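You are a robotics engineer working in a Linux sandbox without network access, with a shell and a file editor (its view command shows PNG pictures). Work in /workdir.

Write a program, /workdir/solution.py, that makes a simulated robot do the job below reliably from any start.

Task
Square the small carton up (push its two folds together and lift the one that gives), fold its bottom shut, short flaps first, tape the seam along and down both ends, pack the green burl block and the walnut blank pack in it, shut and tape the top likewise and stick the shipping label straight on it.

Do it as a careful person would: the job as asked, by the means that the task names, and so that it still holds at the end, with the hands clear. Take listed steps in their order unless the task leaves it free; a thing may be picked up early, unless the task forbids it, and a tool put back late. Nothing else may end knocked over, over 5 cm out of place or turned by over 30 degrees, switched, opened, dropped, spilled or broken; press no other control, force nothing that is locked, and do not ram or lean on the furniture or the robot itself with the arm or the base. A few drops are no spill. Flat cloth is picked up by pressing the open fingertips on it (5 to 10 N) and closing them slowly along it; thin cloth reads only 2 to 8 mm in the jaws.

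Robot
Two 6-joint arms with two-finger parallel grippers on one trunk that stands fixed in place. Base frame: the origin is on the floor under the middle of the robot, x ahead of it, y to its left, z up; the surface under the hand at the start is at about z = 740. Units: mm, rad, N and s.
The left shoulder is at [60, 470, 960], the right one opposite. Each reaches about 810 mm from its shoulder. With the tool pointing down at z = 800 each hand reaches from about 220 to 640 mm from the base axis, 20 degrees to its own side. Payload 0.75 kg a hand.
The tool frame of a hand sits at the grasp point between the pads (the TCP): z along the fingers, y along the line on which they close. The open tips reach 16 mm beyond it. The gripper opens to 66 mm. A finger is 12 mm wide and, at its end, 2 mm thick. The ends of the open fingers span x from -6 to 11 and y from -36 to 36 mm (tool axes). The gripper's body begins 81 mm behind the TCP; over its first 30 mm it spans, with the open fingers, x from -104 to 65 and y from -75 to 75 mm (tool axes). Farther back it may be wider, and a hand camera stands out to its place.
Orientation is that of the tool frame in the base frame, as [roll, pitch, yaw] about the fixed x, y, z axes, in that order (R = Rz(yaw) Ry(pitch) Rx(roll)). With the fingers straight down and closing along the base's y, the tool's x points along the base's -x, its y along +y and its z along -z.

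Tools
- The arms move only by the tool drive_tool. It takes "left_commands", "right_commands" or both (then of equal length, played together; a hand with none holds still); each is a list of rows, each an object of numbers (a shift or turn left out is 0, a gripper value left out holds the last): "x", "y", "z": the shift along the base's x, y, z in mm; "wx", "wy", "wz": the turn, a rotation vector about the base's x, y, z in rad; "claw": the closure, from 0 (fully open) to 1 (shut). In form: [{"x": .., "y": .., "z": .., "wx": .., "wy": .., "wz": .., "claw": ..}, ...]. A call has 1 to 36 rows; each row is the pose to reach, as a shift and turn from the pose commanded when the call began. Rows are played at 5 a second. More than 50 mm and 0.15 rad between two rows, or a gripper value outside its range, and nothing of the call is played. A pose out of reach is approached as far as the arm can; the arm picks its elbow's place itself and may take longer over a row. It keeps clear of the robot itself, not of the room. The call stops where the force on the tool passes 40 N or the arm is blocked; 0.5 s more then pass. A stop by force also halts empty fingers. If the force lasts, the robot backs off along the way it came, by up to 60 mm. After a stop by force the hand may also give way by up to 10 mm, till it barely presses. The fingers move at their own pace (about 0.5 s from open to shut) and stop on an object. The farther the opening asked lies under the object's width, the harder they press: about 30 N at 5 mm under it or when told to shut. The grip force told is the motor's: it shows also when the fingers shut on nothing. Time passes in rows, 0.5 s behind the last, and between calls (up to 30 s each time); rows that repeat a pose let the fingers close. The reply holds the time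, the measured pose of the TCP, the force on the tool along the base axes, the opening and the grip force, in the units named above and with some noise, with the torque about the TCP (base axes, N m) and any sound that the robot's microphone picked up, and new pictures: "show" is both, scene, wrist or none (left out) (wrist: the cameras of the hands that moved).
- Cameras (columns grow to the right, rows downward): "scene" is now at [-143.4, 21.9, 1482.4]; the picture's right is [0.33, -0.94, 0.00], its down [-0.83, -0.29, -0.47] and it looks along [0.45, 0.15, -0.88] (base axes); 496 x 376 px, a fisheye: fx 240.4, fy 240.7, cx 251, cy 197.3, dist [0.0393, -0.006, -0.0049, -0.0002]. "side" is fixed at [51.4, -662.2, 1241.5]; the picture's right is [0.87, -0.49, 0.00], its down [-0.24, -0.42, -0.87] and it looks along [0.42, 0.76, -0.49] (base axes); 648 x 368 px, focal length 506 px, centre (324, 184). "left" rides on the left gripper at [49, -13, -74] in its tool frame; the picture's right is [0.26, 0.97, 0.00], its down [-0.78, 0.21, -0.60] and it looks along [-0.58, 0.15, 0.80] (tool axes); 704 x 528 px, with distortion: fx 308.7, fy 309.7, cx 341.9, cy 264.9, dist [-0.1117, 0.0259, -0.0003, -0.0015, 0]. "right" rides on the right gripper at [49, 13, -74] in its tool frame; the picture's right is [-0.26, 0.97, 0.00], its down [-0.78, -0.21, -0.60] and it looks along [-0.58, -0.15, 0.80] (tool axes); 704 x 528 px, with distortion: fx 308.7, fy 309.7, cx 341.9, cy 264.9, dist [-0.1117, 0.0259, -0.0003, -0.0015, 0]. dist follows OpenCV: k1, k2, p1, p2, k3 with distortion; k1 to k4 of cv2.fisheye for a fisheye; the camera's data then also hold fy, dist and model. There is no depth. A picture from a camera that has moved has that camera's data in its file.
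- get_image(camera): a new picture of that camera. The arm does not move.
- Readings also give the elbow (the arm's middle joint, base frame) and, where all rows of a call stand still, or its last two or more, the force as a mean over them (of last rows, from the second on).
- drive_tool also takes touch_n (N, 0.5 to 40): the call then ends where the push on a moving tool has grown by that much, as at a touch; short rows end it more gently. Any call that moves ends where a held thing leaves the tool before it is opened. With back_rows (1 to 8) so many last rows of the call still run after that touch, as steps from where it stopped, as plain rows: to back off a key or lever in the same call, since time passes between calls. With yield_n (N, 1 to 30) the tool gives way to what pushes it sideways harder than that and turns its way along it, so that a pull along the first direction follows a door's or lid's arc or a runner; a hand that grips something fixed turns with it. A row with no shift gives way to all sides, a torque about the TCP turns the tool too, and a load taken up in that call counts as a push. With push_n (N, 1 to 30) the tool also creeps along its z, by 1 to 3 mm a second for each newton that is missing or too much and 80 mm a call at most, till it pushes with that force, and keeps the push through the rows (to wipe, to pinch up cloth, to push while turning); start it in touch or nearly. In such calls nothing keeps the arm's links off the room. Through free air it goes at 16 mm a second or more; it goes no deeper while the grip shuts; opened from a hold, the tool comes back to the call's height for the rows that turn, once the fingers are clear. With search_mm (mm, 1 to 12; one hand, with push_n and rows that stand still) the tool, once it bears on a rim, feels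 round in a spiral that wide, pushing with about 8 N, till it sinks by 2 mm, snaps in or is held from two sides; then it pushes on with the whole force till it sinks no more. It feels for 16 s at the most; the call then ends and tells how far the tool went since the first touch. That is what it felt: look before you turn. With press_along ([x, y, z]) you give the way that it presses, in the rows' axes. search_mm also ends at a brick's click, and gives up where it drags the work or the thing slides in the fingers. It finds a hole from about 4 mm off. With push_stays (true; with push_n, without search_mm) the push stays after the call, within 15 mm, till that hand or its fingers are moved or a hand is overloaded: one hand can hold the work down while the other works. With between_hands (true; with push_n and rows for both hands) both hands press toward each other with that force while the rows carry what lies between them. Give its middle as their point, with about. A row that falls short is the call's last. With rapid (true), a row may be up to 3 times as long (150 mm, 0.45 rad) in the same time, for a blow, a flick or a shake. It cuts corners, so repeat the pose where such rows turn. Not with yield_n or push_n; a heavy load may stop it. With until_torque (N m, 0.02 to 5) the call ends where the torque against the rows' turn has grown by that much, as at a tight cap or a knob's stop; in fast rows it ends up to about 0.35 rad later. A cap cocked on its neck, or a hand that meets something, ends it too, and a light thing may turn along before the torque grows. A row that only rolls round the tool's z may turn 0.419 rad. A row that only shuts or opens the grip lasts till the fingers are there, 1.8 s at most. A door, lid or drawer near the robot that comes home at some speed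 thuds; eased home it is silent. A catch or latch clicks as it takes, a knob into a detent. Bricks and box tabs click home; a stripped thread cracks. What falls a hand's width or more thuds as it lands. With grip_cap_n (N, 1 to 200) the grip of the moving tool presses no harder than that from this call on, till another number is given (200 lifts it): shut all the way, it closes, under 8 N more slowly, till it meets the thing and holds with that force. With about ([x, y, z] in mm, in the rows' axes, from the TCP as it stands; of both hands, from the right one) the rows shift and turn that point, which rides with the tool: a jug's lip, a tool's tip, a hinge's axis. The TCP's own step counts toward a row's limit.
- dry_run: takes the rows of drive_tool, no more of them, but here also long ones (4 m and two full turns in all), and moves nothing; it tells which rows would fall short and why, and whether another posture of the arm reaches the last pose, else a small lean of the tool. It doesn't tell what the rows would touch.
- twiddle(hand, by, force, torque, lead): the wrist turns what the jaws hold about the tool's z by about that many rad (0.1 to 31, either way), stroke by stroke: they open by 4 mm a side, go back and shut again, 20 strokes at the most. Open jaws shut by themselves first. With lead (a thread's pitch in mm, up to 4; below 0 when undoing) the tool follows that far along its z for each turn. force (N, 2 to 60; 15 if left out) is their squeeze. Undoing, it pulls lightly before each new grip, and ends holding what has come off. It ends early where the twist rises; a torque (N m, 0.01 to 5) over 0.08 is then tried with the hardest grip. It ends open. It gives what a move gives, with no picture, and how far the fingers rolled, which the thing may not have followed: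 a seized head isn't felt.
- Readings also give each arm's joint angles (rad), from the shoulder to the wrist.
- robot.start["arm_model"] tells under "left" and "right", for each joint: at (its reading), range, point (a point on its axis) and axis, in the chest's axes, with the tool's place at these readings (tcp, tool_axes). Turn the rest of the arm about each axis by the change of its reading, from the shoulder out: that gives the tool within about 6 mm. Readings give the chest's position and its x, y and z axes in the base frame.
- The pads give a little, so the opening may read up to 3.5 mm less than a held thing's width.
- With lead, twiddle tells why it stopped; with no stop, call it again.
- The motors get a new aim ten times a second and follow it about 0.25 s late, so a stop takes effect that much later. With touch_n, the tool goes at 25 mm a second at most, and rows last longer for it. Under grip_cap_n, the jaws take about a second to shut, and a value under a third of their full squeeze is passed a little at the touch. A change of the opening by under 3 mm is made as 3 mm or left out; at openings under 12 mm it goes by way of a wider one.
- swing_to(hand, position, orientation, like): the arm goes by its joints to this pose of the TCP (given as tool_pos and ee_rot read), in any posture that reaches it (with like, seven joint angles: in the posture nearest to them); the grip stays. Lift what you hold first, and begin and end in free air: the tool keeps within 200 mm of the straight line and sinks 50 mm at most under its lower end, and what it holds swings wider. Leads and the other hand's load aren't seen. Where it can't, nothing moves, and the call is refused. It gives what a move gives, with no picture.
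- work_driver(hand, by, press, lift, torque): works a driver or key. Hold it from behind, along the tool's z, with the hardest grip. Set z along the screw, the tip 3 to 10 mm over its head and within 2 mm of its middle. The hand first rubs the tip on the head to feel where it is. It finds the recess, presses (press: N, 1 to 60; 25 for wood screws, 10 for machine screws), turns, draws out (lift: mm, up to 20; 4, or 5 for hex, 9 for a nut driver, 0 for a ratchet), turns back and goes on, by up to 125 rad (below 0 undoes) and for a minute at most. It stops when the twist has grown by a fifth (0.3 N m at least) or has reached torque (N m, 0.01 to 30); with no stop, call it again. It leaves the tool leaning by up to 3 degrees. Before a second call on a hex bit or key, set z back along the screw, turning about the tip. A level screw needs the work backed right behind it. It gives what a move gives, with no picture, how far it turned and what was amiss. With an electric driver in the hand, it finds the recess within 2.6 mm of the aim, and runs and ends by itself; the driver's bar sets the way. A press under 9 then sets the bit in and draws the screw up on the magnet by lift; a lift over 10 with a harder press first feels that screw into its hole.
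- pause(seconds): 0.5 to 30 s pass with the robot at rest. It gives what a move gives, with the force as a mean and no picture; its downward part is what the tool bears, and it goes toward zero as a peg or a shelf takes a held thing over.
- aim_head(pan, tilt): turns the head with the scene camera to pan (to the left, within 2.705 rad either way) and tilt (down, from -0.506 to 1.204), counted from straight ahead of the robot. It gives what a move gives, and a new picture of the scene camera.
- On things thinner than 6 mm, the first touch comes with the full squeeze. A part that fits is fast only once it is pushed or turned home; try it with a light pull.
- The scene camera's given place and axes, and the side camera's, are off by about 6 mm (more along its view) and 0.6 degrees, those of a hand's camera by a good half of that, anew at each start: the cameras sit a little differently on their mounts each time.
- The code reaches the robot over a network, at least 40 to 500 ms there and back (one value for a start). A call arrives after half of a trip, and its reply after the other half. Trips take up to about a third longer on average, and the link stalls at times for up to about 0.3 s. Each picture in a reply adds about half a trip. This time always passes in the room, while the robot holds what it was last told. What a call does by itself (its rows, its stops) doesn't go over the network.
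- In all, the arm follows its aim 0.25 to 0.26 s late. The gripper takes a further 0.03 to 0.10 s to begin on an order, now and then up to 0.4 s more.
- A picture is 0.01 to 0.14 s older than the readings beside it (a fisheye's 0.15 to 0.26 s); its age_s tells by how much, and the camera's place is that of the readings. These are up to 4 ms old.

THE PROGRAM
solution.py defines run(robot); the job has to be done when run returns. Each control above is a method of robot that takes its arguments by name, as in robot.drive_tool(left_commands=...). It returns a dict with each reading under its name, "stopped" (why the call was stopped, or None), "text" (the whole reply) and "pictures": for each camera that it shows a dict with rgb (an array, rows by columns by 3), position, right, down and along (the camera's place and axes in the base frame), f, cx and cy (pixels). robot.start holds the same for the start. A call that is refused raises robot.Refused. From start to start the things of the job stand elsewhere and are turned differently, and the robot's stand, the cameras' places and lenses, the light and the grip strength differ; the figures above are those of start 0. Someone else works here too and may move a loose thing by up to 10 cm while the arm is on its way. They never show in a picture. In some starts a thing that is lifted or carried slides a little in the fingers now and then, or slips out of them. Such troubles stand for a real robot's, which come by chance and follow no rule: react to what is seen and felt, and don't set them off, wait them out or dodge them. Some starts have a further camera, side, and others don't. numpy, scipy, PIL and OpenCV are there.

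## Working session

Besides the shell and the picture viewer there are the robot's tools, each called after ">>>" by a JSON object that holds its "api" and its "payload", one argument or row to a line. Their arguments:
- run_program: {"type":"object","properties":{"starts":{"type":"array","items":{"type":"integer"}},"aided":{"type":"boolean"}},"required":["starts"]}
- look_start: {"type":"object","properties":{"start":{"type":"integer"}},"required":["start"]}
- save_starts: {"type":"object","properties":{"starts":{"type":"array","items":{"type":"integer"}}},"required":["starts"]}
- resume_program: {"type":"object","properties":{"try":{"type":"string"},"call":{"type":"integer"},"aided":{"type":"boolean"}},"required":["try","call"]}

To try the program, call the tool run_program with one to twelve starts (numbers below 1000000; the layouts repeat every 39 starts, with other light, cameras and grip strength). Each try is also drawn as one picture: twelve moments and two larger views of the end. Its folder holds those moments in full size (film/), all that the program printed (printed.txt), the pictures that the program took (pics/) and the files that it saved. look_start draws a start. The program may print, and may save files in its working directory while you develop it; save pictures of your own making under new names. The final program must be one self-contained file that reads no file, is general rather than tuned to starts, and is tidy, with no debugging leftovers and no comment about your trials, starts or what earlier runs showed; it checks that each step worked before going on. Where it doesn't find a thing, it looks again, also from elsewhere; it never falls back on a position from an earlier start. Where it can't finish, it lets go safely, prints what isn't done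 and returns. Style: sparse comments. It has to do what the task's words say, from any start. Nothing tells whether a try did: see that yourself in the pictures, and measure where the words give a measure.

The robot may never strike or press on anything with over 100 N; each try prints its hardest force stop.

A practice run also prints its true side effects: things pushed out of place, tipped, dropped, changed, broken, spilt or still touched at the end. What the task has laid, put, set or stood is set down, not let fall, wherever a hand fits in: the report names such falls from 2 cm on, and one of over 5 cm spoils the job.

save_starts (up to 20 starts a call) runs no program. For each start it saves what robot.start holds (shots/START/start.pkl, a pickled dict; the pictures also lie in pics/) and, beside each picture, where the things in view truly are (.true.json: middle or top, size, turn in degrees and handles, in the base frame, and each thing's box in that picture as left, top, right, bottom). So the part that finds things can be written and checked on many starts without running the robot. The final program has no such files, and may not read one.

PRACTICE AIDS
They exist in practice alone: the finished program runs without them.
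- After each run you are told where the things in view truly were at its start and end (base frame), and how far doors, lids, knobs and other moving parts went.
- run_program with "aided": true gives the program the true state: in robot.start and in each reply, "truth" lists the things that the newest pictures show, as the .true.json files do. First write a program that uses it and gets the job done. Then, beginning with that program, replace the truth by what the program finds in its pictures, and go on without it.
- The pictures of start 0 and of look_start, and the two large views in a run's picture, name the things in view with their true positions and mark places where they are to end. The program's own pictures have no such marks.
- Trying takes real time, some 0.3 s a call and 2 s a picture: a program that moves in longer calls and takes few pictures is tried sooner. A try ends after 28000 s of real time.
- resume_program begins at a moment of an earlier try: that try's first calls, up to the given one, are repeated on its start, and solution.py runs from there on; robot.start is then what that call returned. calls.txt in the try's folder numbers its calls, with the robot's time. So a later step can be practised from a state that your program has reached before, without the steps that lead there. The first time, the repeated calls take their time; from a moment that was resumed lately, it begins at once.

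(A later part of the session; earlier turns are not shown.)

```bash
cd /workdir && cat src/c_carton.py src/e_moves.py
```

```text
TABLE = 740.0
LONG, SHORT, DEEP, FLAP, CARD = 220.0, 150.0, 101.0, 76.0, 3.6
LYING = np.array([[0, 0, 1], [1, 0, 0], [0, 1, 0.0]])


def panels(angle=90.0, upper=(0, 0, 0, 0), lower=(0, 0, 0, 0)):
    """Pose and half sizes of the walls, the upper and the lower flaps, each four in the order -y, +x, +y, -x.

    The carton's frame has x along the seam and z along the tube; a panel's z points outward."""
    a = math.radians(angle)
    d = vec(-math.cos(a), math.sin(a), 0) * SHORT / 2
    corners = [-X * LONG / 2 - d, X * LONG / 2 - d, X * LONG / 2 + d, -X * LONG / 2 + d]
    walls, flaps = [], {1: [], -1: []}
    for i in range(4):
        p, q = corners[i], corners[(i + 1) % 4]
        along, half = unit(q - p), np.linalg.norm(q - p) / 2
        out, reach = np.cross(along, Z), DEEP / 2 - CARD * (i % 2)
        walls.append((pose((p + q) / 2 + out * CARD / 2, np.column_stack([along, Z, out])), vec(half, reach, CARD / 2)))
        for s, bends in ((1, upper), (-1, lower)):
            b = math.radians(bends[i])
            up, face = s * Z * math.cos(b) - out * math.sin(b), out * math.cos(b) + s * Z * math.sin(b)
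            middle = (p + q) / 2 + s * Z * reach + up * FLAP / 2 + face * CARD / 2
            flaps[s].append((pose(middle, np.column_stack([np.cross(up, face), up, face])), vec(half - 3, FLAP / 2, CARD / 2)))
    return walls + flaps[1] + flaps[-1]


class Carton:
    """It lies on a long wall, stands on its open flaps, or stands on its shut bottom.

    The state holds x, y, yaw, the walls' angle, a rise and the four upper flaps' angles."""

    def __init__(self, stance, state):
        self.stance, self.state = stance, np.array(state, float)
        x, y, self.yaw, self.angle, rise = self.state[:5]
        self.flaps = self.state[5:]
        self.base = placed(x, y, TABLE + rise, self.yaw)
        a = math.radians(self.angle)
        self.frame = self.base @ {"lying": pose((0, -SHORT / 2 * math.cos(a), CARD + SHORT / 2 * math.sin(a)), LYING),
                                  "on flaps": pose((FLAP + DEEP / 2) * Z), "on bottom": pose((CARD + DEEP / 2) * Z)}[stance]
        self.rim = shifted(self.frame, DEEP / 2 * Z)
        self.lower = np.full(4, 90.0 if stance == "on bottom" else 0.0)
        self.panels = [(self.frame @ T, half) for T, half in panels(self.angle, self.flaps, self.lower)]

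    @staticmethod
    def at(stance, T, flaps=(0, 0, 0, 0), angle=90):
        return Carton(stance, (*T[:2, 3], heading(T), angle, 0, *flaps))

    def bounds(self):
        p = apply(inv(self.base), np.vstack([apply(T, CORNERS * half) for T, half in self.panels]))
        return self.base @ pose((p.max(0) + p.min(0)) / 2), (p.max(0) - p.min(0)) / 2

    def edges(self):
        edges, weights = [], []
        for i, (T, (hx, hy, _)) in enumerate(self.panels[:8 if self.stance == "on bottom" else 12]):
            n, wall = 4 if i % 2 else 6, i < 4
            edges.append(rectangle(T, hx + CARD / 2 * wall, hy + CARD / 2 * wall, (n, 3, n, 0) if wall else (0, 2, n, 2)))
            if wall:
                weights += [abs(self.lower[i]) > 15] * n + [1] * 3 + [abs(self.flaps[i]) > 15] * n
            else:
                weights += [0.6] * 2 + [1] * n + [0.6] * 2
        return np.vstack(edges), np.array(weights, float), [(T, vec(hx - 2, hy - 2 + 2 * (i < 4), 0.4)) for i, (T, (hx, hy, _)) in enumerate(self.panels)]


def tilted(side, tilt, turn=0):
    """Fingers leaning in from the arm's own side. Turn 0 closes along y, 90 has the camera outside, -90 inside."""
    s = SIGN[side]
    return rot(X, s * tilt) @ rot(Z, s * turn) @ DOWN


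def leaning(toward, tilt, camera=-X):
    """Tool axes with the wrist leaning by tilt toward a level direction."""
    return aim(-(Z * math.cos(math.radians(tilt)) + unit(toward) * math.sin(math.radians(tilt))), camera)


def tip(p, R, offset=(0, 0, 16)):
    return pose(np.asarray(p, float) - R @ np.asarray(offset, float), R)


def clearance(path, boxes):
    """How far the body of the hand stays from these boxes."""
    body = HULL[HULL[:, 2] < -70]
    p = np.array([apply(T, body[:, :3]) for T in path])
    p = np.linspace(p[:-1], p[1:], 5)
    return min(((outside(p, *box) - body[:, 3]).min() for box in boxes), default=99.0)


def best(choices, score, enough=0.2):
    """The first choice that scores well enough, or else the least bad one."""
    tried = []
    for choice in choices:
        tried.append((score(choice), choice))
        if tried[-1][0] >= enough:
            break
    return max(tried, key=lambda t: t[0])[1]


def comfort(paths, boxes=()):
    """How well hands can follow their paths; below zero, they strain or graze something."""
    return min(min(e + 9 * min(e, 0), clearance(path, boxes) / 60) for side, path in paths.items() for e in ease(side, path)[:1])


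def easiest(side, paths, boxes=()):
    return best(paths, lambda path: comfort({side: path}, boxes))


def rest(rig, *arms):
    rig.travel({a: pose((270, -420 * SIGN[a.side], 1090), DOWN) for a in arms or (rig.left, rig.right)})


def check_grip(arm, low, high, what):
    if not low < arm.opening < high:
        arm.carry()
        raise Failed(f"{what} isn't in the hand")


GAZES = {"left": ((25, 90), (35, 45), (30, 0), (45, -45), (62, -90)), "right": ((15, 90), (20, 0), (45, 0), (45, -90), (70, -90))}


def gazes(side, p, boxes):
    """Poses, with the wrist bent in many ways, in which a hand's camera looks at the point p."""
    home = unit((shoulder(side) - p) * (1, 1, 0))
    aims = [p + back * home + up * Z for up in (0, 35) for back in (0, 40, 80)]
    paths = [easiest(side, ([tip(q, tilted(side, *angles), (-62, 0, 237))] * 2 for q in aims), boxes) for angles in GAZES[side]]
    return [path[0] for path in paths if comfort({side: path}, boxes) > 0]


ON_FLAT = ((0, 40, 10), (-50, 70, 9), (-100, 50, 9), (-105, 90, 9)), ((0, -170, 12), (-40, -170, 12))
ON_SHUT = ((-60, 45, CARD), (0, 55, CARD)), ((60, -45, CARD), (0, -55, CARD))


def drag(rig, C, D, places, boxes, over=60):
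    """Slide the carton from the pose C to D under the fingertips of both hands."""
    way = [shifted(C, over * Z), shifted(C, 12 * Z)] + [blend(C, D, s) for s in np.linspace(0, 1, 6)]

    def choices(side, points, tilts):
        home = (shoulder(side) - way[4][:3, 3]) * (1, 1, 0)
        for tilt, place, turn, s in product(tilts, points, (0, -15, 15, 30), (1, -1)):
            toward = rot(Z, turn) @ home
            yield [tip(apply(W, place), leaning(toward, tilt, s * toward)) for W in way]

    paths = {rig.left: easiest("left", choices("left", places[0], (30, 38, 44, 50)), boxes),
             rig.right: easiest("right", choices("right", places[1], (20, 32)), boxes)}
    rig.travel({a: posture(a.side, *p) for a, p in paths.items()}, {a: 14 for a in paths})
    rig.drive({a: p[1:2] for a, p in paths.items()})
    shifts = rig.seat({a: p[2] for a, p in paths.items()}, -9 * Z)
    pull = unit(D[:3, 3] - C[:3, 3] + 1e-6) * 4 - 9 * Z
    rig.drive({a: [shifted(T, d) for T in paths[a][3:]] for a, d in zip(paths, shifts)}, efforts={a: pull for a in paths}, speed=80)
    rig.drive({a: a.away(0, (over - 30) * Z, 130 * Z - SIGN[a.side] * 140 * Y) for a in paths})


def fold_at(deg):
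    """The right fold in the flat carton's frame when the walls stand at deg, and the way from it to the left fold."""
    a = math.radians(deg)
    p = vec(0, -LONG / 2 - SHORT * math.cos(a), CARD + SHORT * math.sin(a))
    return p, unit(vec(0, LONG / 2, CARD) - p)


def left_stop(C, y, z, tilt=49, side=1):
    return C @ tip((0, y, z), tilted("left", tilt, 90 * side), (-3.5 * side, 0, 16))


def crack_open(rig, C, height):
    """Push the folds together and lift the right one. It gives only if it is pushed a little above the table."""
    L, R = rig.left, rig.right
    ey, edges = C[:3, 1], {L: vec(3.5, 0, 16), R: vec(-3.5, 0, 16)}

    def left(y, z):
        return left_stop(C, y, z, 26, -1)

    def right(y, z, angle=0):
        return C @ tip((0, y, z), tilted("right", 17 * (1 - angle / 55), 90), edges[R])

    def places():
        return [apply(inv(C), apply(a.read, edges[a])) for a in (L, R)]

    rig.travel({L: left(124, 70), R: right(-277, 70)}, {L: 13, R: 13})
    rig.drive({L: [left(124, 14)], R: [right(-277, 14)]})
    for a in (L, R):
        rig.go(a, shifted(a.goal, -28 * Z), touch_n=4)
    rig.drive({L: [L.goal], R: [R.goal]}, efforts={L: -12 * Z, R: -4 * Z})
    l, r = places()
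    rig.trim(R, right(-274, r[2] + height), Z)
    rig.go(R, shifted(R.goal, 36 * ey), speed=30)
    (_, l[1], _), r = places()
    stop = left(*l[1:])
    angles, forces = (2, 5.5, 5.5, 8, 14, 22, 32, 42, 50), (14, 14, 33, 33, 28, 22, 20, 18, 18)
    arc = [right(*(r + fold_at(t)[0] - fold_at(2)[0])[1:], max(t - 6, 0)) for t in angles]
    rig.drive({L: [stop] * 9, R: arc}, speed=35,
              efforts={L: [-f * ey - 14 * Z for f in forces], R: [f * C[:3, :3] @ fold_at(t)[1] for t, f in zip(angles, forces)]})
    snap(rig, 'arc')
    rig.drive({L: [stop] * 3, R: arc[6:3:-1]}, speed=80, efforts={L: [-f * ey - 10 * Z for f in (10, 6, 3)], R: [f * ey for f in (10, 6, 0)]})
    rig.drive({L: [shifted(stop, 15 * ey + 10 * Z), left(150, 70)], R: [shifted(arc[4], -35 * ey), shifted(arc[4], 60 * Z - 55 * ey)]})


def fork(C, deg, width=40, back=0):
    """The right hand with a finger on either side of the raised fold."""
    tilt = np.interp(deg, (95, 140), (40, 22))
    t, a = math.radians(tilt), math.radians(max(deg, 90 - tilt))
    upper = fold_at(deg)[0] + vec(0, width * (math.cos(t) + math.sin(t) / math.tan(a)) - 3, CARD)
    return C @ tip(upper, tilted("right", tilt), (0, width / 2, 16 + back))


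def raise_walls(rig, C, angle):
    """Push the raised fold up against the left hand's stop, then pin the carton down and take that hand away."""
    L, R = rig.left, rig.right
    ey, angle = C[:3, 1], max(angle - 4, 10)
    rig.travel({L: left_stop(C, 140, 70), R: shifted(fork(C, angle, back=60), -20 * ey)}, {L: 40, R: 40})
    rig.go(L, left_stop(C, 126, 18))
    rig.go(L, shifted(L.goal, -28 * Z), touch_n=4)
    rig.drive({L: [L.goal], R: [shifted(fork(C, angle, back=angle / 10), -20 * ey)]}, efforts={L: -12 * Z}, speed=60)
    C, stop = shifted(C, 10 * ey + 5 * Z), L.goal
    angles = angle + (97 - angle) * vec(0, 0.07, 0.18, 0.38, 0.6, 0.8, 1)
    forces = [6, 12, 13, 14, 14, 13, 12]
    rig.drive({L: [stop] * 7, R: [fork(C, t) for t in angles]}, speed=70,
              efforts={L: [-0.6 * f * ey - 12 * Z for f in forces], R: [f * C[:3, :3] @ fold_at(t)[1] for t, f in zip(angles, forces)]})
    snap(rig, 'raised')
    for _ in range(7):
        rig.go(R, fork(C, 99), effort=4 * ey - 20 * Z, speed=50)
        if R.force[2] > 22:
            break
        C = shifted(C, -2.5 * Z)
    snap(rig, 'pinned')
    rig.go(L, *L.away(0, 10 * ey + 12 * Z, 40 * ey + 75 * Z, 190 * ey + 170 * Z))
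    snap(rig, 'alone')
    if R.force[2] < 8:
        raise Failed("the carton slid away")
    return C


def overbend(rig, C, seconds):
    """The creases spring back, so the walls are pressed over as far as they go."""
    R, ey = rig.right, C[:3, 1]
    rig.drive({R: [fork(C, t) for t in (107, 116, 125)]}, efforts={R: [4 * ey - f * Z for f in (18, 14, 10)]}, speed=60)
    for angle in np.arange(127.5, 153, 2.5):
        rig.go(R, fork(C, angle), effort=R.effort)
        if R.force[2] > 18:
            break
    rig.call("pause", seconds=seconds)
    snap(rig, 'over %d' % angle)
    rig.go(R, *[fork(C, t) for t in np.linspace(angle, 80, 6)[1:]], fork(C, 80, back=60), speed=80)


def tumble_paths(start, end, width, top, angles, tilts, aside=0):
    """Both hands' ways, and the directions that they squeeze in."""
    way = [(blend(start, end, s) @ pose(R=rot(Y, np.interp(s, (0, 1), angles))), np.interp(s, (0, 1), tilts)) for s in np.linspace(0, 1, 9)]
    way = way[:1] + [(shifted(W, (top - W[2, 3]) * Z), t) for W, t in way] + [(shifted(way[-1][0], -3 * Z), tilts[1])]
    paths = {a: [W @ tip((aside, -s * width / 2, 0), tilted(a, t, 90)) for W, t in way] for a, s in SIGN.items()}
    inward = {a: np.array([s * W[:3, 1] for W, t in way]) for a, s in SIGN.items()}
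    return {a: [shifted(p[0], -d * inward[a][0] + up * Z) for d, up in ((28, 85), (20, 10))] + p for a, p in paths.items()}, inward


def tumble(rig, *plan, squeeze=16):
    """Squeeze the carton between both hands and tip it over about y.

    It goes between two level frames, near which the fingertips hold it; at an angle of 0 the hands lie flat."""
    L, R = rig.left, rig.right
    paths, inward = ({a: d[a.side] for a in (L, R)} for d in tumble_paths(*plan))
    rig.travel({a: posture(a.side, *p) for a, p in paths.items()}, {L: 50, R: 50})
    rig.drive({a: p[1:2] for a, p in paths.items()})
    rig.drive({a: p[2:3] for a, p in paths.items()}, speed=50)
    rig.drive({a: p[2:3] for a, p in paths.items()}, efforts={a: squeeze * f[0] for a, f in inward.items()})
    state(rig, 'squeezed')
    rig.drive({a: p[3:-1] for a, p in paths.items()}, efforts={a: squeeze * f[1:-1] for a, f in inward.items()}, speed=120)
    snap(rig, 'turned')
    rig.drive({a: p[-1:] for a, p in paths.items()}, efforts={a: squeeze * f[-1] for a, f in inward.items()}, speed=50)
    rig.drive({a: a.away(0, -25 * f[-1] + 8 * Z, -70 * f[-1] + 130 * Z) for a, f in inward.items()})


def on_flap(B, out, deg, r, off=0.0):
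    """A point on the outer face of the flap that looks out along this axis of the rim B, when it is folded in by deg."""
    b = math.radians(deg)
    hinge = out * SHORT / 2 if out[1] else out * LONG / 2 - Z * CARD
    up, face = Z * math.cos(b) - out * math.sin(b), out * math.cos(b) + Z * math.sin(b)
    return apply(B, hinge + up * r + face * CARD + out * off)


def sliding(A, B):
    return [shifted(blend(A, B, s), 14 * Z) for s in np.linspace(0, 1, 7)] + [B]


def flap_grip(stations, angle):
    """The right hand's path for taking the long flap on the -y side and leading the rim through these frames."""
    hinge = pose((0, -SHORT / 2 - CARD / 2, 0), rot(X, -angle))
    way = stations[:1] + [W for A, B in zip(stations, stations[1:]) for W in sliding(A, B)]
    grips = [hinge @ pose(52 * Z, rot(Z, turn) @ DOWN @ rot(Y, slant)) for slant in (0, -20, 20) for turn in (0, 180)]
    return easiest("right", ([way[0] @ G @ pose(-60 * Z)] + [W @ G for W in way] + [way[-1] @ G @ pose(-60 * Z)] for G in grips))


def take_flap(rig, stations, angle):
    """Returns the tool's pose in the frame of the rim."""
    R, path = rig.right, flap_grip(stations, angle)
    rig.travel({R: posture("right", *path)}, {R: 60})
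    rig.go(R, path[1], speed=100)
    rig.go(R, opening=0, hold=6, grip_cap_n=20)
    state(rig, 'flap')
    check_grip(R, 0.8, 12, "the flap")
    return inv(stations[0]) @ path[1]


def slide(rig, G, B):
    R = rig.right
    rig.go(R, *[W @ G for W in sliding(R.goal @ inv(G), B)], speed=100)
    check_grip(R, 0.8, 12, "the flap")


def release_flap(rig):
    R = rig.right
    rig.go(R, opening=50, hold=3)
    rig.go(R, R.goal @ pose(-65 * Z))
< truncated lines 312-319 >
... ("right", -left)):
        way, choices = B[:3, :3] @ out, []
        camera = np.cross(Z, way)
        camera *= np.sign(camera @ (shoulder(side) - B[:3, 3]))
        for slant in slants:
            for c in (camera, -camera):
                axes = [leaning(way, step[3], c) @ rot(Y, -slant) for step in steps]
                finger = vec(0, np.sign(axes[0][:, 1] @ way) * pad * width / 2, 16)
                choices.append([tip(on_flap(B, out, *step[:3]) - c * shift, A, finger) for step, A in zip(steps, axes)])
        paths[side] = easiest(side, choices)
    return paths


def spread_paths(B):
    steps = [(0, 115, -16, 25), (0, 56, -16, 25)] + [(5 - t, 56, 0, 25 + t / 10) for t in (10, 30, 55, 80)] + [(-30, 58, 0, 28), (-15, 125, 0, 25)]
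    return flap_paths(B, Y, steps, 44, -1)


def short_paths(B):
    steps = ((0, 94, 17, 24), (0, 56, 17, 24), (0, 56, 0, 24), (25, 56, 0, 24), (50, 54, 0, 24), (75, 50, 0, 24),
             (100, 46, 0, 24), (125, 48, 0, 18), (145, 50, 0, 12), (160, 50, 0, 10), (125, 48, 0, 18), (95, 48, 0, 24), (20, 70, 0, 24), (-10, 95, 0, 24))
    return flap_paths(B, -X, steps, 36, slants=(10, 15), shift=9)


def long_paths(B, flare):
    steps = [(-flare, 110, 15, 28), (-flare, 56, 15, 28)] + [(t, 56, 0, 28) for t in np.linspace(-flare, 0, 3)]
    return flap_paths(B, Y, steps + [(25, 56, 0, 30), (50, 52, 0, 36), (72, 46, 0, 42), (92, 40, 0, 44)], 30)


def approach(rig, paths, opening):
    paths = {a: paths[a.side] for a in (rig.left, rig.right)}
    rig.travel({a: posture(a.side, *p) for a, p in paths.items()}, {a: opening for a in paths})
    return paths


def spread_flaps(rig, B):
    paths = approach(rig, spread_paths(B), 44)
    rig.drive({a: p[1:-2] for a, p in paths.items()}, speed=80, hold=5)
    rig.drive({a: p[-2:] for a, p in paths.items()})


def fold_short_flaps(rig, B, seconds):
    """The flaps are held far down inside until their creases have set."""
    paths = approach(rig, short_paths(B), 36)
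    rig.drive({a: p[1:5] for a, p in paths.items()}, speed=80)
    outward = {a: SIGN[a.side] * B[:3, 0] for a in paths}
    rig.drive({a: p[5:10] for a, p in paths.items()}, speed=80,
              efforts={a: [7 * (math.sin(t) * d - math.cos(t) * Z) for t in np.radians([0, 10, 35, 55, 70])] for a, d in outward.items()})
    rig.call("pause", seconds=seconds)
    snap(rig, 'short140')
    rig.drive({a: p[10:] for a, p in paths.items()})


def fold_long_flaps(rig, B, flare):
    paths = approach(rig, long_paths(B, flare), 30)
    rig.drive({a: p[1:-1] for a, p in paths.items()}, speed=80)
    rig.seat({a: p[-1] for a, p in paths.items()}, -12 * Z)
    snap(rig, 'long90')


def straddling(B):
    toward = B[:3, :3] @ rot(Z, -20) @ -X
    axes = leaning(toward, 28, toward)
    finger = vec(0, 35 * np.sign(axes[:, 1] @ B[:3, 1]), 16)
    steps = ((30, 50, 40), (35, 50, 5), (55, 47, 0), (75, 44, 0), (90, 42, 0))
    return [tip(on_flap(B, Y, *step) - 56 * B[:3, 0], axes, finger) for step in steps]


def straddle(rig, B):
    """Hold both long flaps down with the left hand; the right one lets go."""
    L, R, way = rig.left, rig.right, straddling(B)
    rig.go(L, *L.away(0, 35 * Z + 20 * B[:3, 1], 85 * Z + 25 * B[:3, 1]))
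    rig.travel({L: posture("left", *way)}, {L: 66})
    rig.go(L, *way[1:-1], speed=60)
    rig.seat({L: way[-1]}, -16 * Z)
    rig.go(R, *R.away(0, 30 * Z, 90 * Z - 110 * B[:3, 1]))


def block_grip(height, lean=28):
    """The hand leans along the block, which it takes off its middle so that the camera fits into the carton."""
    return pose((-30, 0, height + 2), leaning(X, lean, X))


def at_block(A, height, boxes):
    grips = (A @ placed(0, 0, 0, turn) @ block_grip(height, lean) for lean in (28, 19) for turn in (0, 180))
    return easiest("left", ([G @ pose(-125 * Z), G, shifted(G, 110 * Z - 20 * X)] for G in grips), boxes)


def packing(B, floor, height):
    """The way over the left flap and down into the middle of the carton, with the block across the seam."""
    G = pose(vec(*B[:2, 3], floor), B[:3, :3] @ rot(Z, 90)) @ block_grip(height)
    top, left = (B[2, 3] + FLAP + 15 - floor) * Z, B[:3, 1]
    return [shifted(G, d) for d in (top + 120 * left, top + 15 * left, top - 60 * Z, 15 * Z, -2 * Z)]


def take_block(rig, path, height):
    L = rig.left
    rig.go(L, path[1], speed=80)
    rig.go(L, opening=0, hold=4, grip_cap_n=200)
    check_grip(L, 17, 50, "the block")
    L.carry(1.5, balls=[(*apply(inv(block_grip(height)), (x, 0, height / 2)), 28) for x in (-45, 0, 45)])
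    rig.go(L, path[2])
    hsnap(rig, 'lifted')
    check_grip(L, 17, 50, "the block")


def put_block(rig, path):
    L = rig.left
    rig.travel({L: posture("left", *path)})
    check_grip(L, 17, 50, "the block")
    rig.go(L, *path[1:-1], speed=85)
    rig.go(L, path[-1], speed=40)
    state(rig, 'down')
    if (L.read - L.goal)[2, 3] > 14:
        raise Failed("the block is caught on something")
    L.carry()
    rig.go(L, opening=62, hold=2)
    rig.go(L, *path[-2::-1])


GUN_BALLS = np.array([(39, 8, 29, 60), (125, -38, 29, 36), (-135, -17, 29, 20), (-95, -17, 29, 20), (-40, -12, 29, 35)], float)
GUN_GRIP = pose((-38, -17, 33), rot(Y, -45) @ rot(Z, 180) @ DOWN)


def turnings(A, B):
    """Ways of sliding the lying gun from A to B."""
    turn = heading(B) - heading(A)
    for lean, roll, by in product((0, -35, 30), (0, 180), (turn, turn - math.copysign(360, turn))):
        a, b = (T @ pose((-40 - 20 * (lean > 0), -17, 33), rot(Y, lean) @ rot(Z, roll) @ DOWN) for T in (A, B))
        way = [pose(a[:3, 3] + s * (b - a)[:3, 3] + 5 * Z, rot(Z, s * by) @ a[:3, :3]) for s in np.linspace(0, 1, 7)]
        yield [shifted(a, 95 * Z), a, *way, b, shifted(b, 80 * Z)]


def turn_gun(rig, way):
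    R = rig.right
    rig.go(R, way[1], opening=60, speed=80)
    rig.go(R, opening=0, hold=4, grip_cap_n=200)
    check_grip(R, 15, 32, "the tape gun")
    rig.go(R, *way[2:-1], effort=2 * Z, speed=120)
    rig.go(R, opening=50, hold=2)
    rig.go(R, way[-1])


def raising(A, G=GUN_GRIP):
    """The hand's way from the lying gun to the hanging one. The nose stays on the table while it would else sink in the jaws."""
    nose, way = apply(A, (150, -17, 0)), []
    for deg in np.linspace(0, 90, 10):
        W = pose(nose, rot(A[:3, 1], deg)) @ pose(-nose) @ A @ G
        way.append(shifted(W, ((A @ G)[:3, 3] - W[:3, 3]) * (0.7, 0.7, 0) + Z * max(deg - 55, 0) * 1.5))
    return [shifted(way[0], 80 * Z), *way, shifted(way[-1], 120 * Z)]


def parking(view, A, C):
    """A place on the bare table for the gun that now lies at A, clear of the work on the carton at C."""
    bare = ((like(view.image, WOOD, 0.12) > 0.4) & (view.hidden == 0)).astype(np.float32)
    rim = np.vstack([ring(ball[:2], ball[3] + 12) for ball in GUN_BALLS])
    right = min(C[1, 3] - 275, -385)
    zones = [(placed(C[0, 3], 0, TABLE, 0), vec(135, -right, 99)), (C, vec(45, 320, 99))]

    def score(B):
        p = on(B, rim)
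        own = outside(p, A @ pose((20, -10, 0)), vec(190, 110, 99)) < 0
        taken = np.mean(np.where(own, 0, 1 - view.sample(bare, view.project(p[None]))[0]))
        room = min(0.2 - 3 * taken, *(0.2 + outside(p, *zone).min() / 200 for zone in zones), 0.2 + (p[:, 0].min() - C[0, 3] + 110) / 200)
        return room if room < 0 else min(room, ease("right", raising(B))[0], ease("right", next(turnings(A, B)))[0])

    spots = [(x, y, yaw) for x in range(390, 601, 30) for y in range(-690, -419, 30) for yaw in range(-155, -94, 15)]
    spots.sort(key=lambda s: np.linalg.norm((vec(*s) - (450, -560, -125)) * (1, 1, 3)))
    return best((placed(x, y, TABLE, yaw) for x, y, yaw in spots), score, 0.17)


def hold_gun(arm, G):
    arm.carry(5, *apply(inv(G), [(20, 0, 29), ROLLER]), np.column_stack([apply(inv(G), GUN_BALLS[:, :3]), GUN_BALLS[:, 3]]))


def take_gun(rig, way):
    R = rig.right
    rig.go(R, way[1], opening=58, speed=80)
    rig.go(R, opening=0, hold=4, grip_cap_n=200)
    check_grip(R, 15, 32, "the tape gun")
    R.carry(3)
    rig.go(R, *way[2:8], speed=100)
    hold_gun(R, GUN_GRIP)
    rig.go(R, *way[8:])
    check_grip(R, 15, 32, "the tape gun")


def put_gun(rig, A, G):
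    R, way = rig.right, raising(A, G)
    rig.travel({R: way[-1]})
    rig.go(R, *way[-2:7:-1])
    R.carry(3)
    rig.go(R, *way[7:0:-1], speed=100)
    R.carry()
    rig.go(R, shifted(way[1], -2 * Z))
    rig.go(R, opening=50, hold=2)
    rig.go(R, way[0])


def gun_at(B, x, z, lean, y=0.0):
    """The gun's pose with its roller at x, y, z over the shut carton and its handle leaning toward the far end."""
    axes = rot(Y, lean) @ np.column_stack([-Z, X, -Y])
    return B @ pose(vec(x, y, z + CARD) - axes @ ROLLER, axes)


def taping(B, G=GUN_GRIP):
    return [gun_at(B, *p) @ G for p in ((110, 40, 10), (150, 15, 12), (152, -55, 12), (0, 12, 10), (-130, 8, -60), (-126, -58, -60), (-170, -45, -20))]


def press_roller(rig, way, force):
    """Bring the roller against a wall. The wrist's torque tells its load better than the arm's force does."""
    R, total, effort = rig.right, np.zeros(3), NO_FORCE
    lever = np.cross(R.goal[:3, :3] @ R.points[1], -way)
    free = R.moment
    for _ in range(14):
        load = (R.moment - free) @ lever / (lever @ lever)
        note('     load %.1f at %.1f' % (load, total @ way))
        if effort.any() and abs(load - force) < 0.5:
            break
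        if load > 1.6 and not effort.any():
            step, effort = -load / 0.35, way * force
        else:
            step = np.clip((force - load) / 0.35, -6, 6) if effort.any() else 5
        total += step * way
        rig.go(R, shifted(R.goal, step * way), effort=effort, speed=30)
    else:
        raise Failed("the roller didn't meet the carton")
    return total


def tape_seam(rig, B, G, sight):
    """Roll up the far wall, along the seam and down the near wall, and cut. Returns the rips heard on these three stretches.

    G is the tool's pose on the gun; sight tells where the gun is seen, if it is."""
    L, R = rig.left, rig.right
    ex, ey = B[:3, 0], B[:3, 1]
    rips = []

    def at(x, z, lean):
        return gun_at(B, x, z, lean) @ G

    def correct():
        nonlocal G
        T = sight(R.goal @ inv(G))
        G = G if T is None else inv(T) @ R.goal

    def seat(x, z, lean, effort):
        nonlocal G
        rig.seat({R: at(x, z, lean)}, effort, short=1)
        G = inv(gun_at(B, x, z, lean)) @ R.goal

    def count():
        rips.append(sum("rip" in s for s in rig.sounds))
        rig.sounds.clear()

    rig.go(R, at(146, 18, 12), at(150, -20, 12), at(148, -58, 12), at(138, -58, 12), speed=100)
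    wall = 138 + press_roller(rig, -ex, 5.2) @ ex
    gsnap(rig, 'pressed')
    rig.sounds.clear()
    rig.go(R, at(wall, -22, 12), effort=R.effort, speed=30)
    correct()
    rig.drive({R: [at(wall, -4, 12), at(wall - 2, 10, 12), at(wall - 9, 18, 12)]}, efforts={R: [-5.2 * ex, -4 * ex - Z, -2 * ex - 3 * Z]}, speed=30)
    gsnap(rig, 'edge')
    count()
    correct()
    rig.go(R, at(min(wall - 9, 106), 16, 12), effort=R.effort)
    seat(97, 12, 10, -7 * Z)
    gsnap(rig, 'on top')
    rig.go(R, at(10, 12, 10), effort=-7 * Z - 2 * ex, speed=50)
    correct()
    seat(5, 12, 10, -7 * Z)
    gsnap(rig, 'half')
    side = tip(apply(B, (0, 58, CARD)), tilted("left", 42, -90))
    rig.go(L, *L.away(0, 25 * Z + 10 * Y - 15 * ex))
    rig.go(L, shifted(side, 40 * Z + 25 * Y - 50 * ex), shifted(side, 15 * Z), opening=40, speed=100)
    rig.seat({L: side}, -18 * Z)
    rig.go(R, at(-90, 12, 5), effort=-7 * Z - 2 * ex, speed=50)
    seat(-95, 12, 5, -7 * Z)
    count()
    gsnap(rig, 'near end')
    rig.drive({R: [at(-108, 12, -25), at(-122, 10, -50), at(-136, 4, -60)]}, efforts={R: [-7 * Z - 2 * ex, -4 * Z - 2 * ex, -2 * Z]}, speed=30)
    rig.go(R, at(-132, -12, -60), speed=30)
    seat(-126, -12, -60, 10 * ex)
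    gsnap(rig, 'seated')
    rig.sounds.clear()
    rig.go(R, at(-126, -60, -60), effort=10 * ex, speed=25)
    count()
    gsnap(rig, 'near wall')
    rig.go(R, at(-127, -60, -42), at(-135, -60, -26), effort=8 * ex, speed=30, spin=0.4)
    for x, z, lean in ((-168, -47, -20), (-170, -55, -5), (-175, -62, 8)):
        if not any("snap" in s for s in rig.sounds) or lean == -20:
            rig.go(R, at(x, z, lean), speed=40)
    rig.go(R, at(-180, 45, -20), gun_at(B, -150, 70, 0, -120) @ G)
    rig.go(L, *L.away(0, 40 * Z, 110 * ey + 110 * Z))
    return rips


def behind(B):
    """A pose in which the right hand's camera looks back at the carton's far end."""
    poses = (B @ pose((110, 0, 0), rot(Z, turn)) @ pose((45, 0, 70), rot(Z, 180) @ DOWN) for turn in (-25, -45, 0, -60))
    return best(poses, lambda T: ease("right", [T])[0])


PINCH = vec(-40, 0, 0)


def label_paths(A, P, boxes):
    """The left hand's ways for drawing the label off the feeder at A and for laying it down at P, free end first."""
    def ways(turn, pitch):
        G = tip(PINCH, rot(Z, turn) @ aim(rot(Y, pitch) @ X, Y))
        back, forth = rot(Z, turn) @ -X, rot(Z, turn) @ X
        reach = (LABEL / 2 - PINCH[:2]) @ np.abs(forth[:2])
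        take = [A @ shifted(G, d) for d in (70 * back + 50 * Z, 35 * back + 14 * Z, 5 * Z, 25 * Z - 15 * X, 75 * Z - 50 * X, 130 * Z - 70 * X)]
        lay = [P @ shifted(G, reach * ((1 - math.cos(a)) * forth + math.sin(a) * Z) + up * Z)
               for a, up in zip(np.radians(pitch * vec(1, 1, 0.66, 0.33, 0)), (60, 8, 2, 2, 2))]
        return take, lay + [P @ shifted(G, d) for d in (9 * Z + 4 * back, 12 * Z + 45 * back, 70 * Z + 70 * back)]

    def score(pair):
        return min(comfort({"left": path}, boxes) for path in pair)

    return best((ways(turn, pitch) for turn in (0, -15, 15, -30, -45, -60) for pitch in (32, 40)), score, 0.12)


def take_label(rig, path):
    L = rig.left
    rig.travel({L: posture("left", *path)}, {L: 42})
    rig.go(L, *path[1:3], speed=60)
    lsnap(rig, 'at label')
    rig.go(L, opening=0, hold=5, grip_cap_n=200)
    lsnap(rig, 'pinched')
    rig.go(L, *path[3:], speed=60)
    L.carry(0.01, balls=[(0, 0, z, 40) for z in (50, 90)])
    lsnap(rig, 'lifted')


def thumb(P, x, z=0.0):
    """The right hand's fingertips side by side on the label."""
    toward = P[:3, :3] @ rot(Z, -35) @ X
    return tip(apply(P, (x, 0, z)), aim(-Z * 0.97 + toward * -0.26, -P[:3, 0]))


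def lay_label(rig, path, P):
    L, R = rig.left, rig.right
    rig.travel({L: posture("left", *path)})
    lsnap(rig, 'over')
    rig.go(L, *path[1:5], speed=40)
    lsnap(rig, 'laid')
    L.carry()
    rig.travel({R: thumb(P, 42, 70)}, {R: 44})
    rig.go(R, thumb(P, 42, 16))
    rig.seat({R: thumb(P, 42)}, -10 * Z)
    lsnap(rig, 'pinned')
    rig.go(L, path[5], opening=14, hold=3)
    rig.go(L, path[6], speed=40)
    rig.go(L, path[7])
    lsnap(rig, 'let go')
    rest(rig, L)


def press_label(rig, P):
    R = rig.right
    for x in (14, -14, -44):
        rig.go(R, R.goal, shifted(R.goal, 16 * Z), thumb(P, x, 16))
        rig.seat({R: thumb(P, x)}, -10 * Z, short=3)
    rig.go(R, *R.away(0, 60 * Z))
```

```bash
cd /workdir && cat src/f_job.py
```

```text
LOOKS = ((-0.1, 0.8), (0.35, 0.75), (-0.55, 0.75))
SHUT = (90, 90, 90, 90)
GROUND = pose((0, 0, TABLE - 50)), vec(2000, 2000, 50)
LABEL_SPOT = pose((0, -30, CARD))
STAND = pose(PLATFORM.mean(0) - 50 * Z), (PLATFORM[2] - PLATFORM[0]) / 2 + 50 * Z


def near(A, B, mm, deg):
    return np.linalg.norm(A[:2, 3] - B[:2, 3]) < mm and gap(A, B)[1] < math.radians(deg)


def flare(box):
    return max(-box.flaps[::2].min(), 0)


def footprint(T, half):
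    return apply(T, outline(CORNERS[[1, 3, 7, 5]] * half, [8] * 4)[:, 0])


def block_box(name, A):
    half = BLOCKS[name][0] / 2
    return shifted(A, half[2] * Z), half


class Job:
    def __init__(self, robot):
        self.rig = Rig(robot)
        self.eyes = Eyes(self.rig)
        self.blocks, self.packed, self.held = {}, [], None
        self.box, self.gun_grip, self.tries = None, GUN_GRIP, 0
        self.heights = [5.7, 4.8, 6.8, 4, 8]

    def steps(self):
        return [("look the table over", self.survey), ("make room", self.make_room), ("square the carton up", self.square_up),
                ("stand it on end", self.stand_up), ("fold the bottom shut", self.shut_bottom), ("tape the bottom", self.tape),
                ("turn it over", self.turn_over), ("pack the blocks", self.pack), ("fold the top shut", self.shut_top), ("tape the top", self.tape),
                ("stick the label on", self.stick_label), ("put the tape gun back", self.tidy_up)]

    def attempt(self, step):
        for self.tries in range(5):
            try:
                return step()
            except Failed as why:
                note('  FAILED: %s' % why)
                trouble = why
                self.back_off()
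        raise trouble

    def back_off(self):
        rig = self.rig
        for arm in (rig.right, rig.left):
            with suppress(Failed):
                rig.go(arm, arm.read, opening=None if arm.weight else max(arm.opening, 40), hold=2)
                rig.go(arm, *arm.away(20 * Z - 25 * arm.goal[:3, 2], 80 * Z - 55 * arm.goal[:3, 2]), speed=80)
        with suppress(Failed):
            self.lay_gun_down()
        with suppress(Failed):
            rest(rig)

    def turn_head(self, pan, tilt):
        return self.rig.call("aim_head", pan=pan, tilt=tilt)["pictures"]["scene"]

    def find(self, what, finder):
        """Look for a thing; if need be, with the free arms drawn back and from other sides."""
        rig = self.rig
        found = finder(self.eyes.view(rig.picture("scene")))
        if found is None:
            note('  %s not seen at once' % what)
            free = [a for a in (rig.left, rig.right) if not (a.weight or a.effort.any() or a.opening < 12)]
            if free:
                rest(rig, *free)
            for look in LOOKS[::-1]:
                if found is None or look == LOOKS[0]:
                    view = self.eyes.view(self.turn_head(*look))
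                    found = finder(view) if found is None else found
        if found is None:
            raise Failed(f"{what} can't be seen")
        return found

    def see(self, *guesses, **spread):
        """Find the carton near one of the states that it may be in, or else farther off."""
        def finder(view):
            fits = [find_carton(view, box, **spread) for box in guesses]
            for d in sorted(grid((-50, 0, 50), range(-150, 151, 50)), key=np.linalg.norm):
                if max(found for _, found in fits) < 0.64:
                    fits += [find_carton(view, Carton(box.stance, box.state + np.pad(d, (0, 7))), **{**spread, "spread": (25, 25, 14)}) for box in guesses]
            box, found = max(fits, key=lambda fit: fit[1])
            csnap(self.rig, box, found)
            return box if found > (0.66 if box.stance == "lying" else 0.57) else None

        return self.keep(self.find("the carton", finder))

    def keep(self, box):
        self.box, self.rig.obstacles["carton"] = box, box.bounds()
        return box

    def see_flat(self):
        box = Carton.at("lying", self.find("the flat carton", find_flat), angle=2)
        csnap(self.rig, box, 1)
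        return self.keep(box)

    def see_blocks(self):
        """A block that is out of sight has the other one lying on it."""
        names = [name for name in BLOCKS if name not in self.packed and name != self.held]

        def finder(view):
            found = {name: find_block(view, name, TABLE) for name in names}
            seen = [A for A in found.values() if A is not None]
            if len(seen) == len(names) and (len(seen) < 2 or gap(*seen)[0] > 42):
                return found
            if len(names) == 2 and self.piled:
                upper, lower = sorted(names, key=lambda name: name != self.piled)
                A = find_block(view, upper, TABLE + BLOCKS[lower][0][2])
                return None if A is None else {upper: A, lower: placed(*A[:2, 3], TABLE, heading(A))}

        self.blocks = self.find("a block", finder)
        self.piled = next((name for name, A in self.blocks.items() if A[2, 3] > TABLE), None)
        bsnap(self.rig, self.blocks)
        return self.blocks

    def things(self, *but):
        return [STAND, self.feeder[0], (self.label, vec(*LABEL / 2 + 10, 8))] + [block_box(name, A) for name, A in self.blocks.items() if name not in but]

    def left_limit(self, name):
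        """How far to the left the table is free of this block; in line with the carton the left hand needs more room."""
        p = footprint(*block_box(name, self.blocks[name]))
        return (p[:, 1] + np.interp(np.abs(p[:, 0] - self.x), (50, 90), (0, 40))).min()

    def survey(self):
        rest(self.rig)
        for pan in (0.0, 0.3, -0.3):
            if self.eyes.calibrate_head(self.turn_head(pan, 1.15)):
                break
        self.x = max(350, find_table_edge(self.eyes.view(self.turn_head(*LOOKS[0]))) + 96)
        self.label = self.find("the label", find_label)
        self.feeder = [(self.label @ pose((26, 0, -38)), vec(59, 60, 38)), (self.label, vec(*LABEL / 2, 1))]
        self.gun_home = self.see_gun()
        self.piled = None
        self.see_blocks()
        C = self.see_flat().base
        marks = [(flat_model(), C)] + [(block_model(name), A) for name, A in self.blocks.items()]
        for arm, y in ((self.rig.left, -15), (self.rig.right, -75)):
            views = []
            for T in gazes(arm.side, apply(C, y * Y), self.things()):
                self.rig.travel({arm: T}, {arm: 66})
                views.append(self.eyes.hand_view(arm))
            rest(self.rig, arm)
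            self.eyes.calibrate_arm(arm.side, views, marks)

    def make_room(self):
        self.clear_blocks()
        self.flat_spot = placed(self.x, np.clip(min(self.box.base[1, 3], min(map(self.left_limit, self.blocks)) - 345), -235, -120), TABLE, 0)
        view = self.eyes.view(self.rig.picture("scene"))
        self.parking = parking(view, self.see_gun(), self.flat_spot)
        note('  spot %s parking %s %.0f' % (self.flat_spot[:2, 3], self.parking[:2, 3], heading(self.parking)))
        self.move_gun(self.parking)

    def hover(self, arm, finder, planner, checker):
        """Take a hand to the beginning of its path to a thing, and make sure that nobody has moved the thing meanwhile."""
        A = finder()
        for _ in range(3):
            path = planner(A)
            self.rig.travel({arm: posture(arm.side, *path)}, {arm: 66})
            if checker(self.eyes.hand_view(arm), A):
                return path
            rest(self.rig, arm)
            before, A = A, finder()
            if near(before, A, 6, 4):
                break
        path = planner(A)
        self.rig.travel({arm: posture(arm.side, *path)})
        return path

    def see_gun(self):
        return self.find("the tape gun", find_gun)

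    def move_gun(self, goal):
        rig = self.rig
        turn_gun(rig, self.hover(rig.right, self.see_gun, lambda A: easiest("right", turnings(A, goal), [GROUND]), gun_seen_at))
        rest(rig, rig.right)
        if not near(self.see_gun(), goal, 30, 15):
            raise Failed("the tape gun isn't where it was to go")

    def clear_blocks(self):
        """Lay a block that is in the way of the work on the other one."""
        if self.held is None:
            self.see_blocks()
            name = min(self.blocks, key=self.left_limit)
            if self.piled or self.left_limit(name) > 95:
                return
            self.fetch(name)
        name, L = self.held, self.rig.left
        self.see_blocks()
        (lower, A), = self.blocks.items()
        down = at_block(shifted(A, BLOCKS[lower][0][2] * Z), BLOCKS[name][0][2], self.feeder)[1]
        self.piled = name
        self.put([shifted(down, d * Z) for d in (70, 15, -2)])
        rest(self.rig, L)
        self.see_blocks()

    def fetch(self, name):
        rig, height = self.rig, BLOCKS[name][0][2]
        for _ in range(4):
            try:
                self.way_back = self.hover(rig.left, lambda: self.see_blocks()[name], lambda A: at_block(A, height, self.things(name)),
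                                           lambda view, A: block_seen_at(view, name, A))
                take_block(rig, self.way_back, height)
                self.held = name
                return
            except Failed as why:
                note('  retry: %s' % why)
                trouble = why
                rig.go(rig.left, *rig.left.away(0, 60 * Z), opening=66)
                rest(rig, rig.left)
        raise trouble

    def put(self, path):
        try:
            put_block(self.rig, path)
        finally:
            self.held = self.held if self.rig.left.weight else None

    def square_up(self):
        rig, seconds = self.rig, 4
        if self.tries:
            self.see_tube(self.box.base, (4, 20, 40, 62, 85), (0, 40))
            self.clear_blocks()
        else:
            self.see_flat()
        for _ in range(10):
            C, angle = self.box.base, self.box.angle
            if angle > 85:
                return
            if angle < 30 and not near(C, self.flat_spot, 16 if angle < 9 else 36, 7):
                drag(rig, C, self.flat_spot, ON_FLAT, self.things(), 60 + 2.5 * angle)
                self.see_tube(self.flat_spot, (angle / 2,), (0, 30))
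            elif angle < 9:
                crack_open(rig, C, self.heights[0])
                self.heights.append(self.heights.pop(0))
                self.see_tube(C, (4, 18), (12,))
            else:
                C = raise_walls(rig, C, angle)
                overbend(rig, C, seconds)
                seconds += 4
                rest(rig)
                self.see_tube(C, (78, 92), (-10, 15, 40))
        raise Failed("the walls won't stand square")

    def see_tube(self, C, angles, shifts):
        box = self.see(*(Carton.at("lying", C @ pose(y * Y), angle=a) for a in angles for y in shifts), walls=8, flaps=2)
        return self.see_flat() if box.angle < 6 else box

    def handy(self, plan):
        return comfort(tumble_paths(*plan)[0], self.things())

    def tip_over(self, plans, stance, yaw):
        """Tumble the carton by the most comfortable of these plans, and see that it stands as it should."""
        plan = best(plans, self.handy, 0.12)
        self.tumbled = Carton.at(stance, plan[1] @ placed(0, 0, 0, yaw))
        tumble(self.rig, *plan)
        if self.see(self.tumbled, self.box, walls=12).stance != stance:
            raise Failed("the carton slipped")

    def stand_up(self):
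        if self.tries and self.see(self.box, self.tumbled).stance == "on flaps":
            return
        box = self.box
        start = placed(*box.frame[:3, 3], box.yaw)
        ends = (placed(max(370, self.x), y, TABLE + FLAP + DEEP / 2, 0) for y in (-140, -160, -180, -200))
        # With one fingertip above the other, the hands keep the loose walls square.
        self.tip_over(((start, end, LONG + 2 * CARD, TABLE + 172, (90, 180), (tilt, 103), -28) for end in ends for tilt in (95, 85)), "on flaps", -90)

    def turn_over(self):
        if self.tries and self.see(self.box, self.tumbled).stance == "on bottom":
            return
        if max(map(self.handy, self.flips(self.box.rim))) < 0:
            spots = (self.rim_at(max(350, self.x - 30), y, -20) for y in (-125, -150, -175))
            self.shove(best(spots, lambda B: self.handy(next(self.flips(B))), 0.14))
        self.tip_over(self.flips(self.box.rim), "on bottom", 0)

    def shove(self, spot):
        drag(self.rig, self.box.rim, spot, ON_SHUT, self.things())
        self.see(Carton.at(self.box.stance, spot, SHUT), self.box, flaps=2)

    def flips(self, B):
        ends = (placed(x, y, TABLE + CARD + DEEP / 2 + 12, 0) for y in (-180, -195) for x in (max(375, self.x), 395))
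        return ((shifted(B, -(DEEP / 2 + 12) * Z), end, SHORT + 2 * CARD, TABLE + 185, (180, 0), (108, 76)) for end in ends)

    def rim_at(self, x, y, yaw):
        return placed(x, y, self.box.rim[2, 3], yaw)

    def top_spot(self):
        return self.rim_at(max(365, self.x), -85, -33)

    def shut_bottom(self):
        def suits(B):
            """Folding turns the carton a little to the right, and it must then still lie well for being turned over."""
            flip = self.handy(next(self.flips(B @ placed(8, 0, 0, -6))))
            A = B @ placed(4, 0, 0, 3)
            return flip if flip < 0 else min(flip, comfort(short_paths(A)), comfort(long_paths(A, 0)), comfort({"right": taping(A)}))

        spots = [(x, y, yaw) for y in (-115, -135, -155, -170) for x in (350, 362, 375) for yaw in (-23, -26, -19) if x > self.x - 40]
        self.shut(best((self.rim_at(*spot) for spot in spots), suits, 0.1))

    def shut_top(self):
        self.shut(self.top_spot())

    def shut(self, spot):
        """Ends with the left hand holding both long flaps down."""
        rig, box = self.rig, self.box
        self.spot = spot
        if self.tries:
            box = self.see(*(Carton.at(box.stance, box.base, (a, b, a, b)) for a, b in ((-25, 0), (0, 85), (50, 85), (90, 90))), flaps=18)
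        if box.flaps[::2].max() < 30:
            if not near(box.rim, spot, 18, 6) or comfort(short_paths(box.rim)) < 0:
                self.lead(take_flap(rig, [box.rim, spot], box.flaps[0]), spot)
                release_flap(rig)
                box = self.see(self.box, spread=(8, 8, 4))
            fold_short_flaps(rig, box.rim, 12 + 4 * self.tries)
            approach(rig, long_paths(box.rim, flare(box)), 30)
            box = self.see(Carton.at(box.stance, box.base, (box.flaps[0], 88, box.flaps[2], 88)), spread=(8, 8, 4))
            if box.flaps[1::2].min() < 76:
                raise Failed("the short flaps sprang back")
        if box.flaps[::2].min() < 80:
            fold_long_flaps(rig, box.rim, flare(box))
            box = self.see(Carton.at(box.stance, box.base, SHUT), spread=(8, 8, 4), flaps=2)
        elif not near(box.rim, spot, 25, 9):
            self.shove(spot)
        straddle(rig, self.box.rim)
        rest(rig, rig.right)
        self.see(self.box, spread=(6, 6, 3), flaps=2)

    def tape(self):
        rig = self.rig
        if self.tries:
            self.shut(self.spot)
        self.fetch_gun()
        B = self.box.rim
        rig.travel({rig.right: posture("right", *taping(B))})
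        gsnap(rig, 'hover')
        T = self.sight(rig.right.read @ inv(GUN_GRIP))
        if T is None or np.any(np.greater(gap(self.gun_grip, GUN_GRIP), (40, 0.28))):
            raise Failed("the tape gun has shifted in the hand")
        rips = tape_seam(rig, B, inv(T) @ rig.right.goal, self.sight)
        note('  rips %s' % rips)
        self.lay_gun_down()
        rest(rig, rig.left)
        self.check_tape()

    def check_tape(self):
        """The head sees the seam and the near end; the right hand looks at the far end."""
        rig = self.rig
        box = self.see(self.box, flaps=2)
        _, seam, near_end = tape_shares(self.eyes.view(rig.picture("scene")), box)
        rig.travel({rig.right: behind(box.rim)}, {rig.right: 66})
        far_end = tape_shares(self.eyes.hand_view(rig.right), box)[0]
        rest(rig, rig.right)
        note('  tape %.2f %.2f %.2f' % (far_end, seam, near_end))
        if min(far_end, near_end) < 0.5 or seam < 0.8:
            raise Failed("the tape doesn't cover the seam and both ends")

    def sight(self, T):
        T = self.eyes.held_gun(T, self.box)
        note('   sight', None if T is None else I(apply(inv(self.box.rim) @ T, ROLLER) - CARD * Z))
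        if T is not None:
            self.gun_grip = inv(T) @ self.rig.right.read
        return T

    def lead(self, G, spot):
        """Slide the carton by its flap till it is seen at the spot; returns the grip as it then is."""
        for _ in range(3):
            slide(self.rig, G, spot)
            box = self.see(Carton.at(self.box.stance, spot, self.box.flaps))
            G = inv(box.rim) @ self.rig.right.goal
            if near(box.rim, spot, 8, 3):
                break
        return G

    def fetch_gun(self):
        rig = self.rig
        for _ in range(4):
            gun = self.see_gun()
            try:
                if ease("right", raising(gun))[0] < 0:
                    self.move_gun(self.parking)
                take_gun(rig, self.hover(rig.right, self.see_gun, raising, gun_seen_at))
                self.gun_grip = GUN_GRIP
                return
            except Failed as why:
                note('  retry: %s' % why)
                trouble = why
                if rig.right.weight:
                    break
                rig.go(rig.right, *rig.right.away(0, 70 * Z), opening=56)
                rest(rig, rig.right)
        raise trouble

    def lay_gun_down(self):
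        if self.rig.right.weight:
            put_gun(self.rig, self.parking, self.gun_grip)

    def pack(self):
        rig, box = self.rig, self.box
        if self.tries:
            box = self.see(box, flaps=20)
        if box.flaps[::2].max() > -25:
            spread_flaps(rig, box.rim)
            box = self.see(Carton.at(box.stance, box.base, (-50, 0, -50, 0)))
        rest(rig, rig.left)
        aside = self.rim_at(box.base[0, 3], -180, 0)

        def suits(B):
            walls = footprint(B, vec(LONG / 2 + CARD, SHORT / 2 + CARD, LABEL_Z - B[2, 3]))
            return min(comfort({"left": packing(B, TABLE, 34)}), *(outside(walls, *part).min() / 50 for part in self.feeder))

        spot = best((self.rim_at(x, y, yaw) for x in (min(self.x, 365), 345, 325) for y in (-70, -50, -90) for yaw in (3, 15, -9)), suits)
        G = take_flap(rig, [box.rim, aside, spot, self.top_spot()], box.flaps[0])
        while len(self.packed) < len(BLOCKS):
            if self.held is None:
                slide(rig, G, aside)
                self.keep(Carton.at(box.stance, aside, box.flaps))
                self.see_blocks()
                self.fetch(self.piled or next(iter(self.blocks)))
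            name, floor = self.held, TABLE + CARD + sum(BLOCKS[name][0][2] for name in self.packed)
            height = BLOCKS[name][0][2]
            rig.travel({rig.left: posture("left", *packing(spot, floor, height))})
            G = self.lead(G, spot)
            self.put(packing(self.box.rim @ pose((0, 0, 9, -9, 0)[self.tries] * Y), floor, height))
            hsnap(rig, 'packed')
            self.packed.append(name)
            self.blocks.pop(name, None)
            rest(rig, rig.left)
        self.lead(G, self.top_spot())
        release_flap(rig)
        self.see(self.box, spread=(8, 8, 4))

    def stick_label(self):
        rig, L = self.rig, self.rig.left
        box = self.see(self.box, flaps=2)
        if not L.weight and not near(box.rim, self.top_spot(), 45, 14):
            self.shove(self.top_spot())
        P = self.box.rim @ LABEL_SPOT
        if L.weight or not (self.tries and self.label_at(self.eyes.view(rig.picture("scene")), P) is not None):
            self.label = self.label if L.weight else self.find("the label", find_label)
            take, lay = label_paths(self.label, P, [*self.feeder, self.box.bounds()])
            if not L.weight:
                self.way_back = take[4:1:-2]
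                take_label(rig, take)
            rig.travel({L: posture("left", *lay)})
            if self.label_at(self.eyes.view(rig.picture("scene")), self.label) is not None:
                L.carry()
                raise Failed("the label stayed on the feeder")
            lay_label(rig, lay, P)
        else:
            rig.travel({rig.right: thumb(P, 42, 40)}, {rig.right: 44})
        press_label(rig, P)
        rest(rig)
        P = self.see(self.box, flaps=2).rim @ LABEL_SPOT
        A = self.find("the label on the carton", lambda view: self.label_at(view, P))
        note('  label', I((inv(P) @ A)[:2, 3]), '%.1f' % heading(inv(P) @ A))
        if not near(A, P, 25, 8):
            raise Failed("the label lies askew")

    @staticmethod
    def label_at(view, P):
        A = fit_level(view, label_model(), (*P[:2, 3], heading(P)), P[2, 3], 0.4, (8, 8, 6))
        return A if A is not None and view.shows(on(A, grid((-52, 0, 20, 52), (-32, 0, 32))), white) > 0.4 else None

    def tidy_up(self):
        self.move_gun(self.gun_home)

    def let_go(self):
        """Put what the left hand still holds back where it came from."""
        rig, L = self.rig, self.rig.left
        if L.weight:
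            over, down = self.way_back[:2]
            rig.travel({L: posture("left", over, down)})
            rig.go(L, down, speed=60)
            L.carry()
            rig.go(L, down, down, down @ pose(-60 * Z), opening=60)
            rest(rig)


def run(robot):
    job = Job(robot)
    steps = job.steps()
    for k, (name, step) in enumerate(steps):
        try:
            job.attempt(step)
        except Failed as why:
            with suppress(Failed):
                job.let_go()
            print(f"Stopped because {why}. Not done: {', '.join(name for name, _ in steps[k:])}.")
            return
    print("The carton is packed, taped and labelled.")
```

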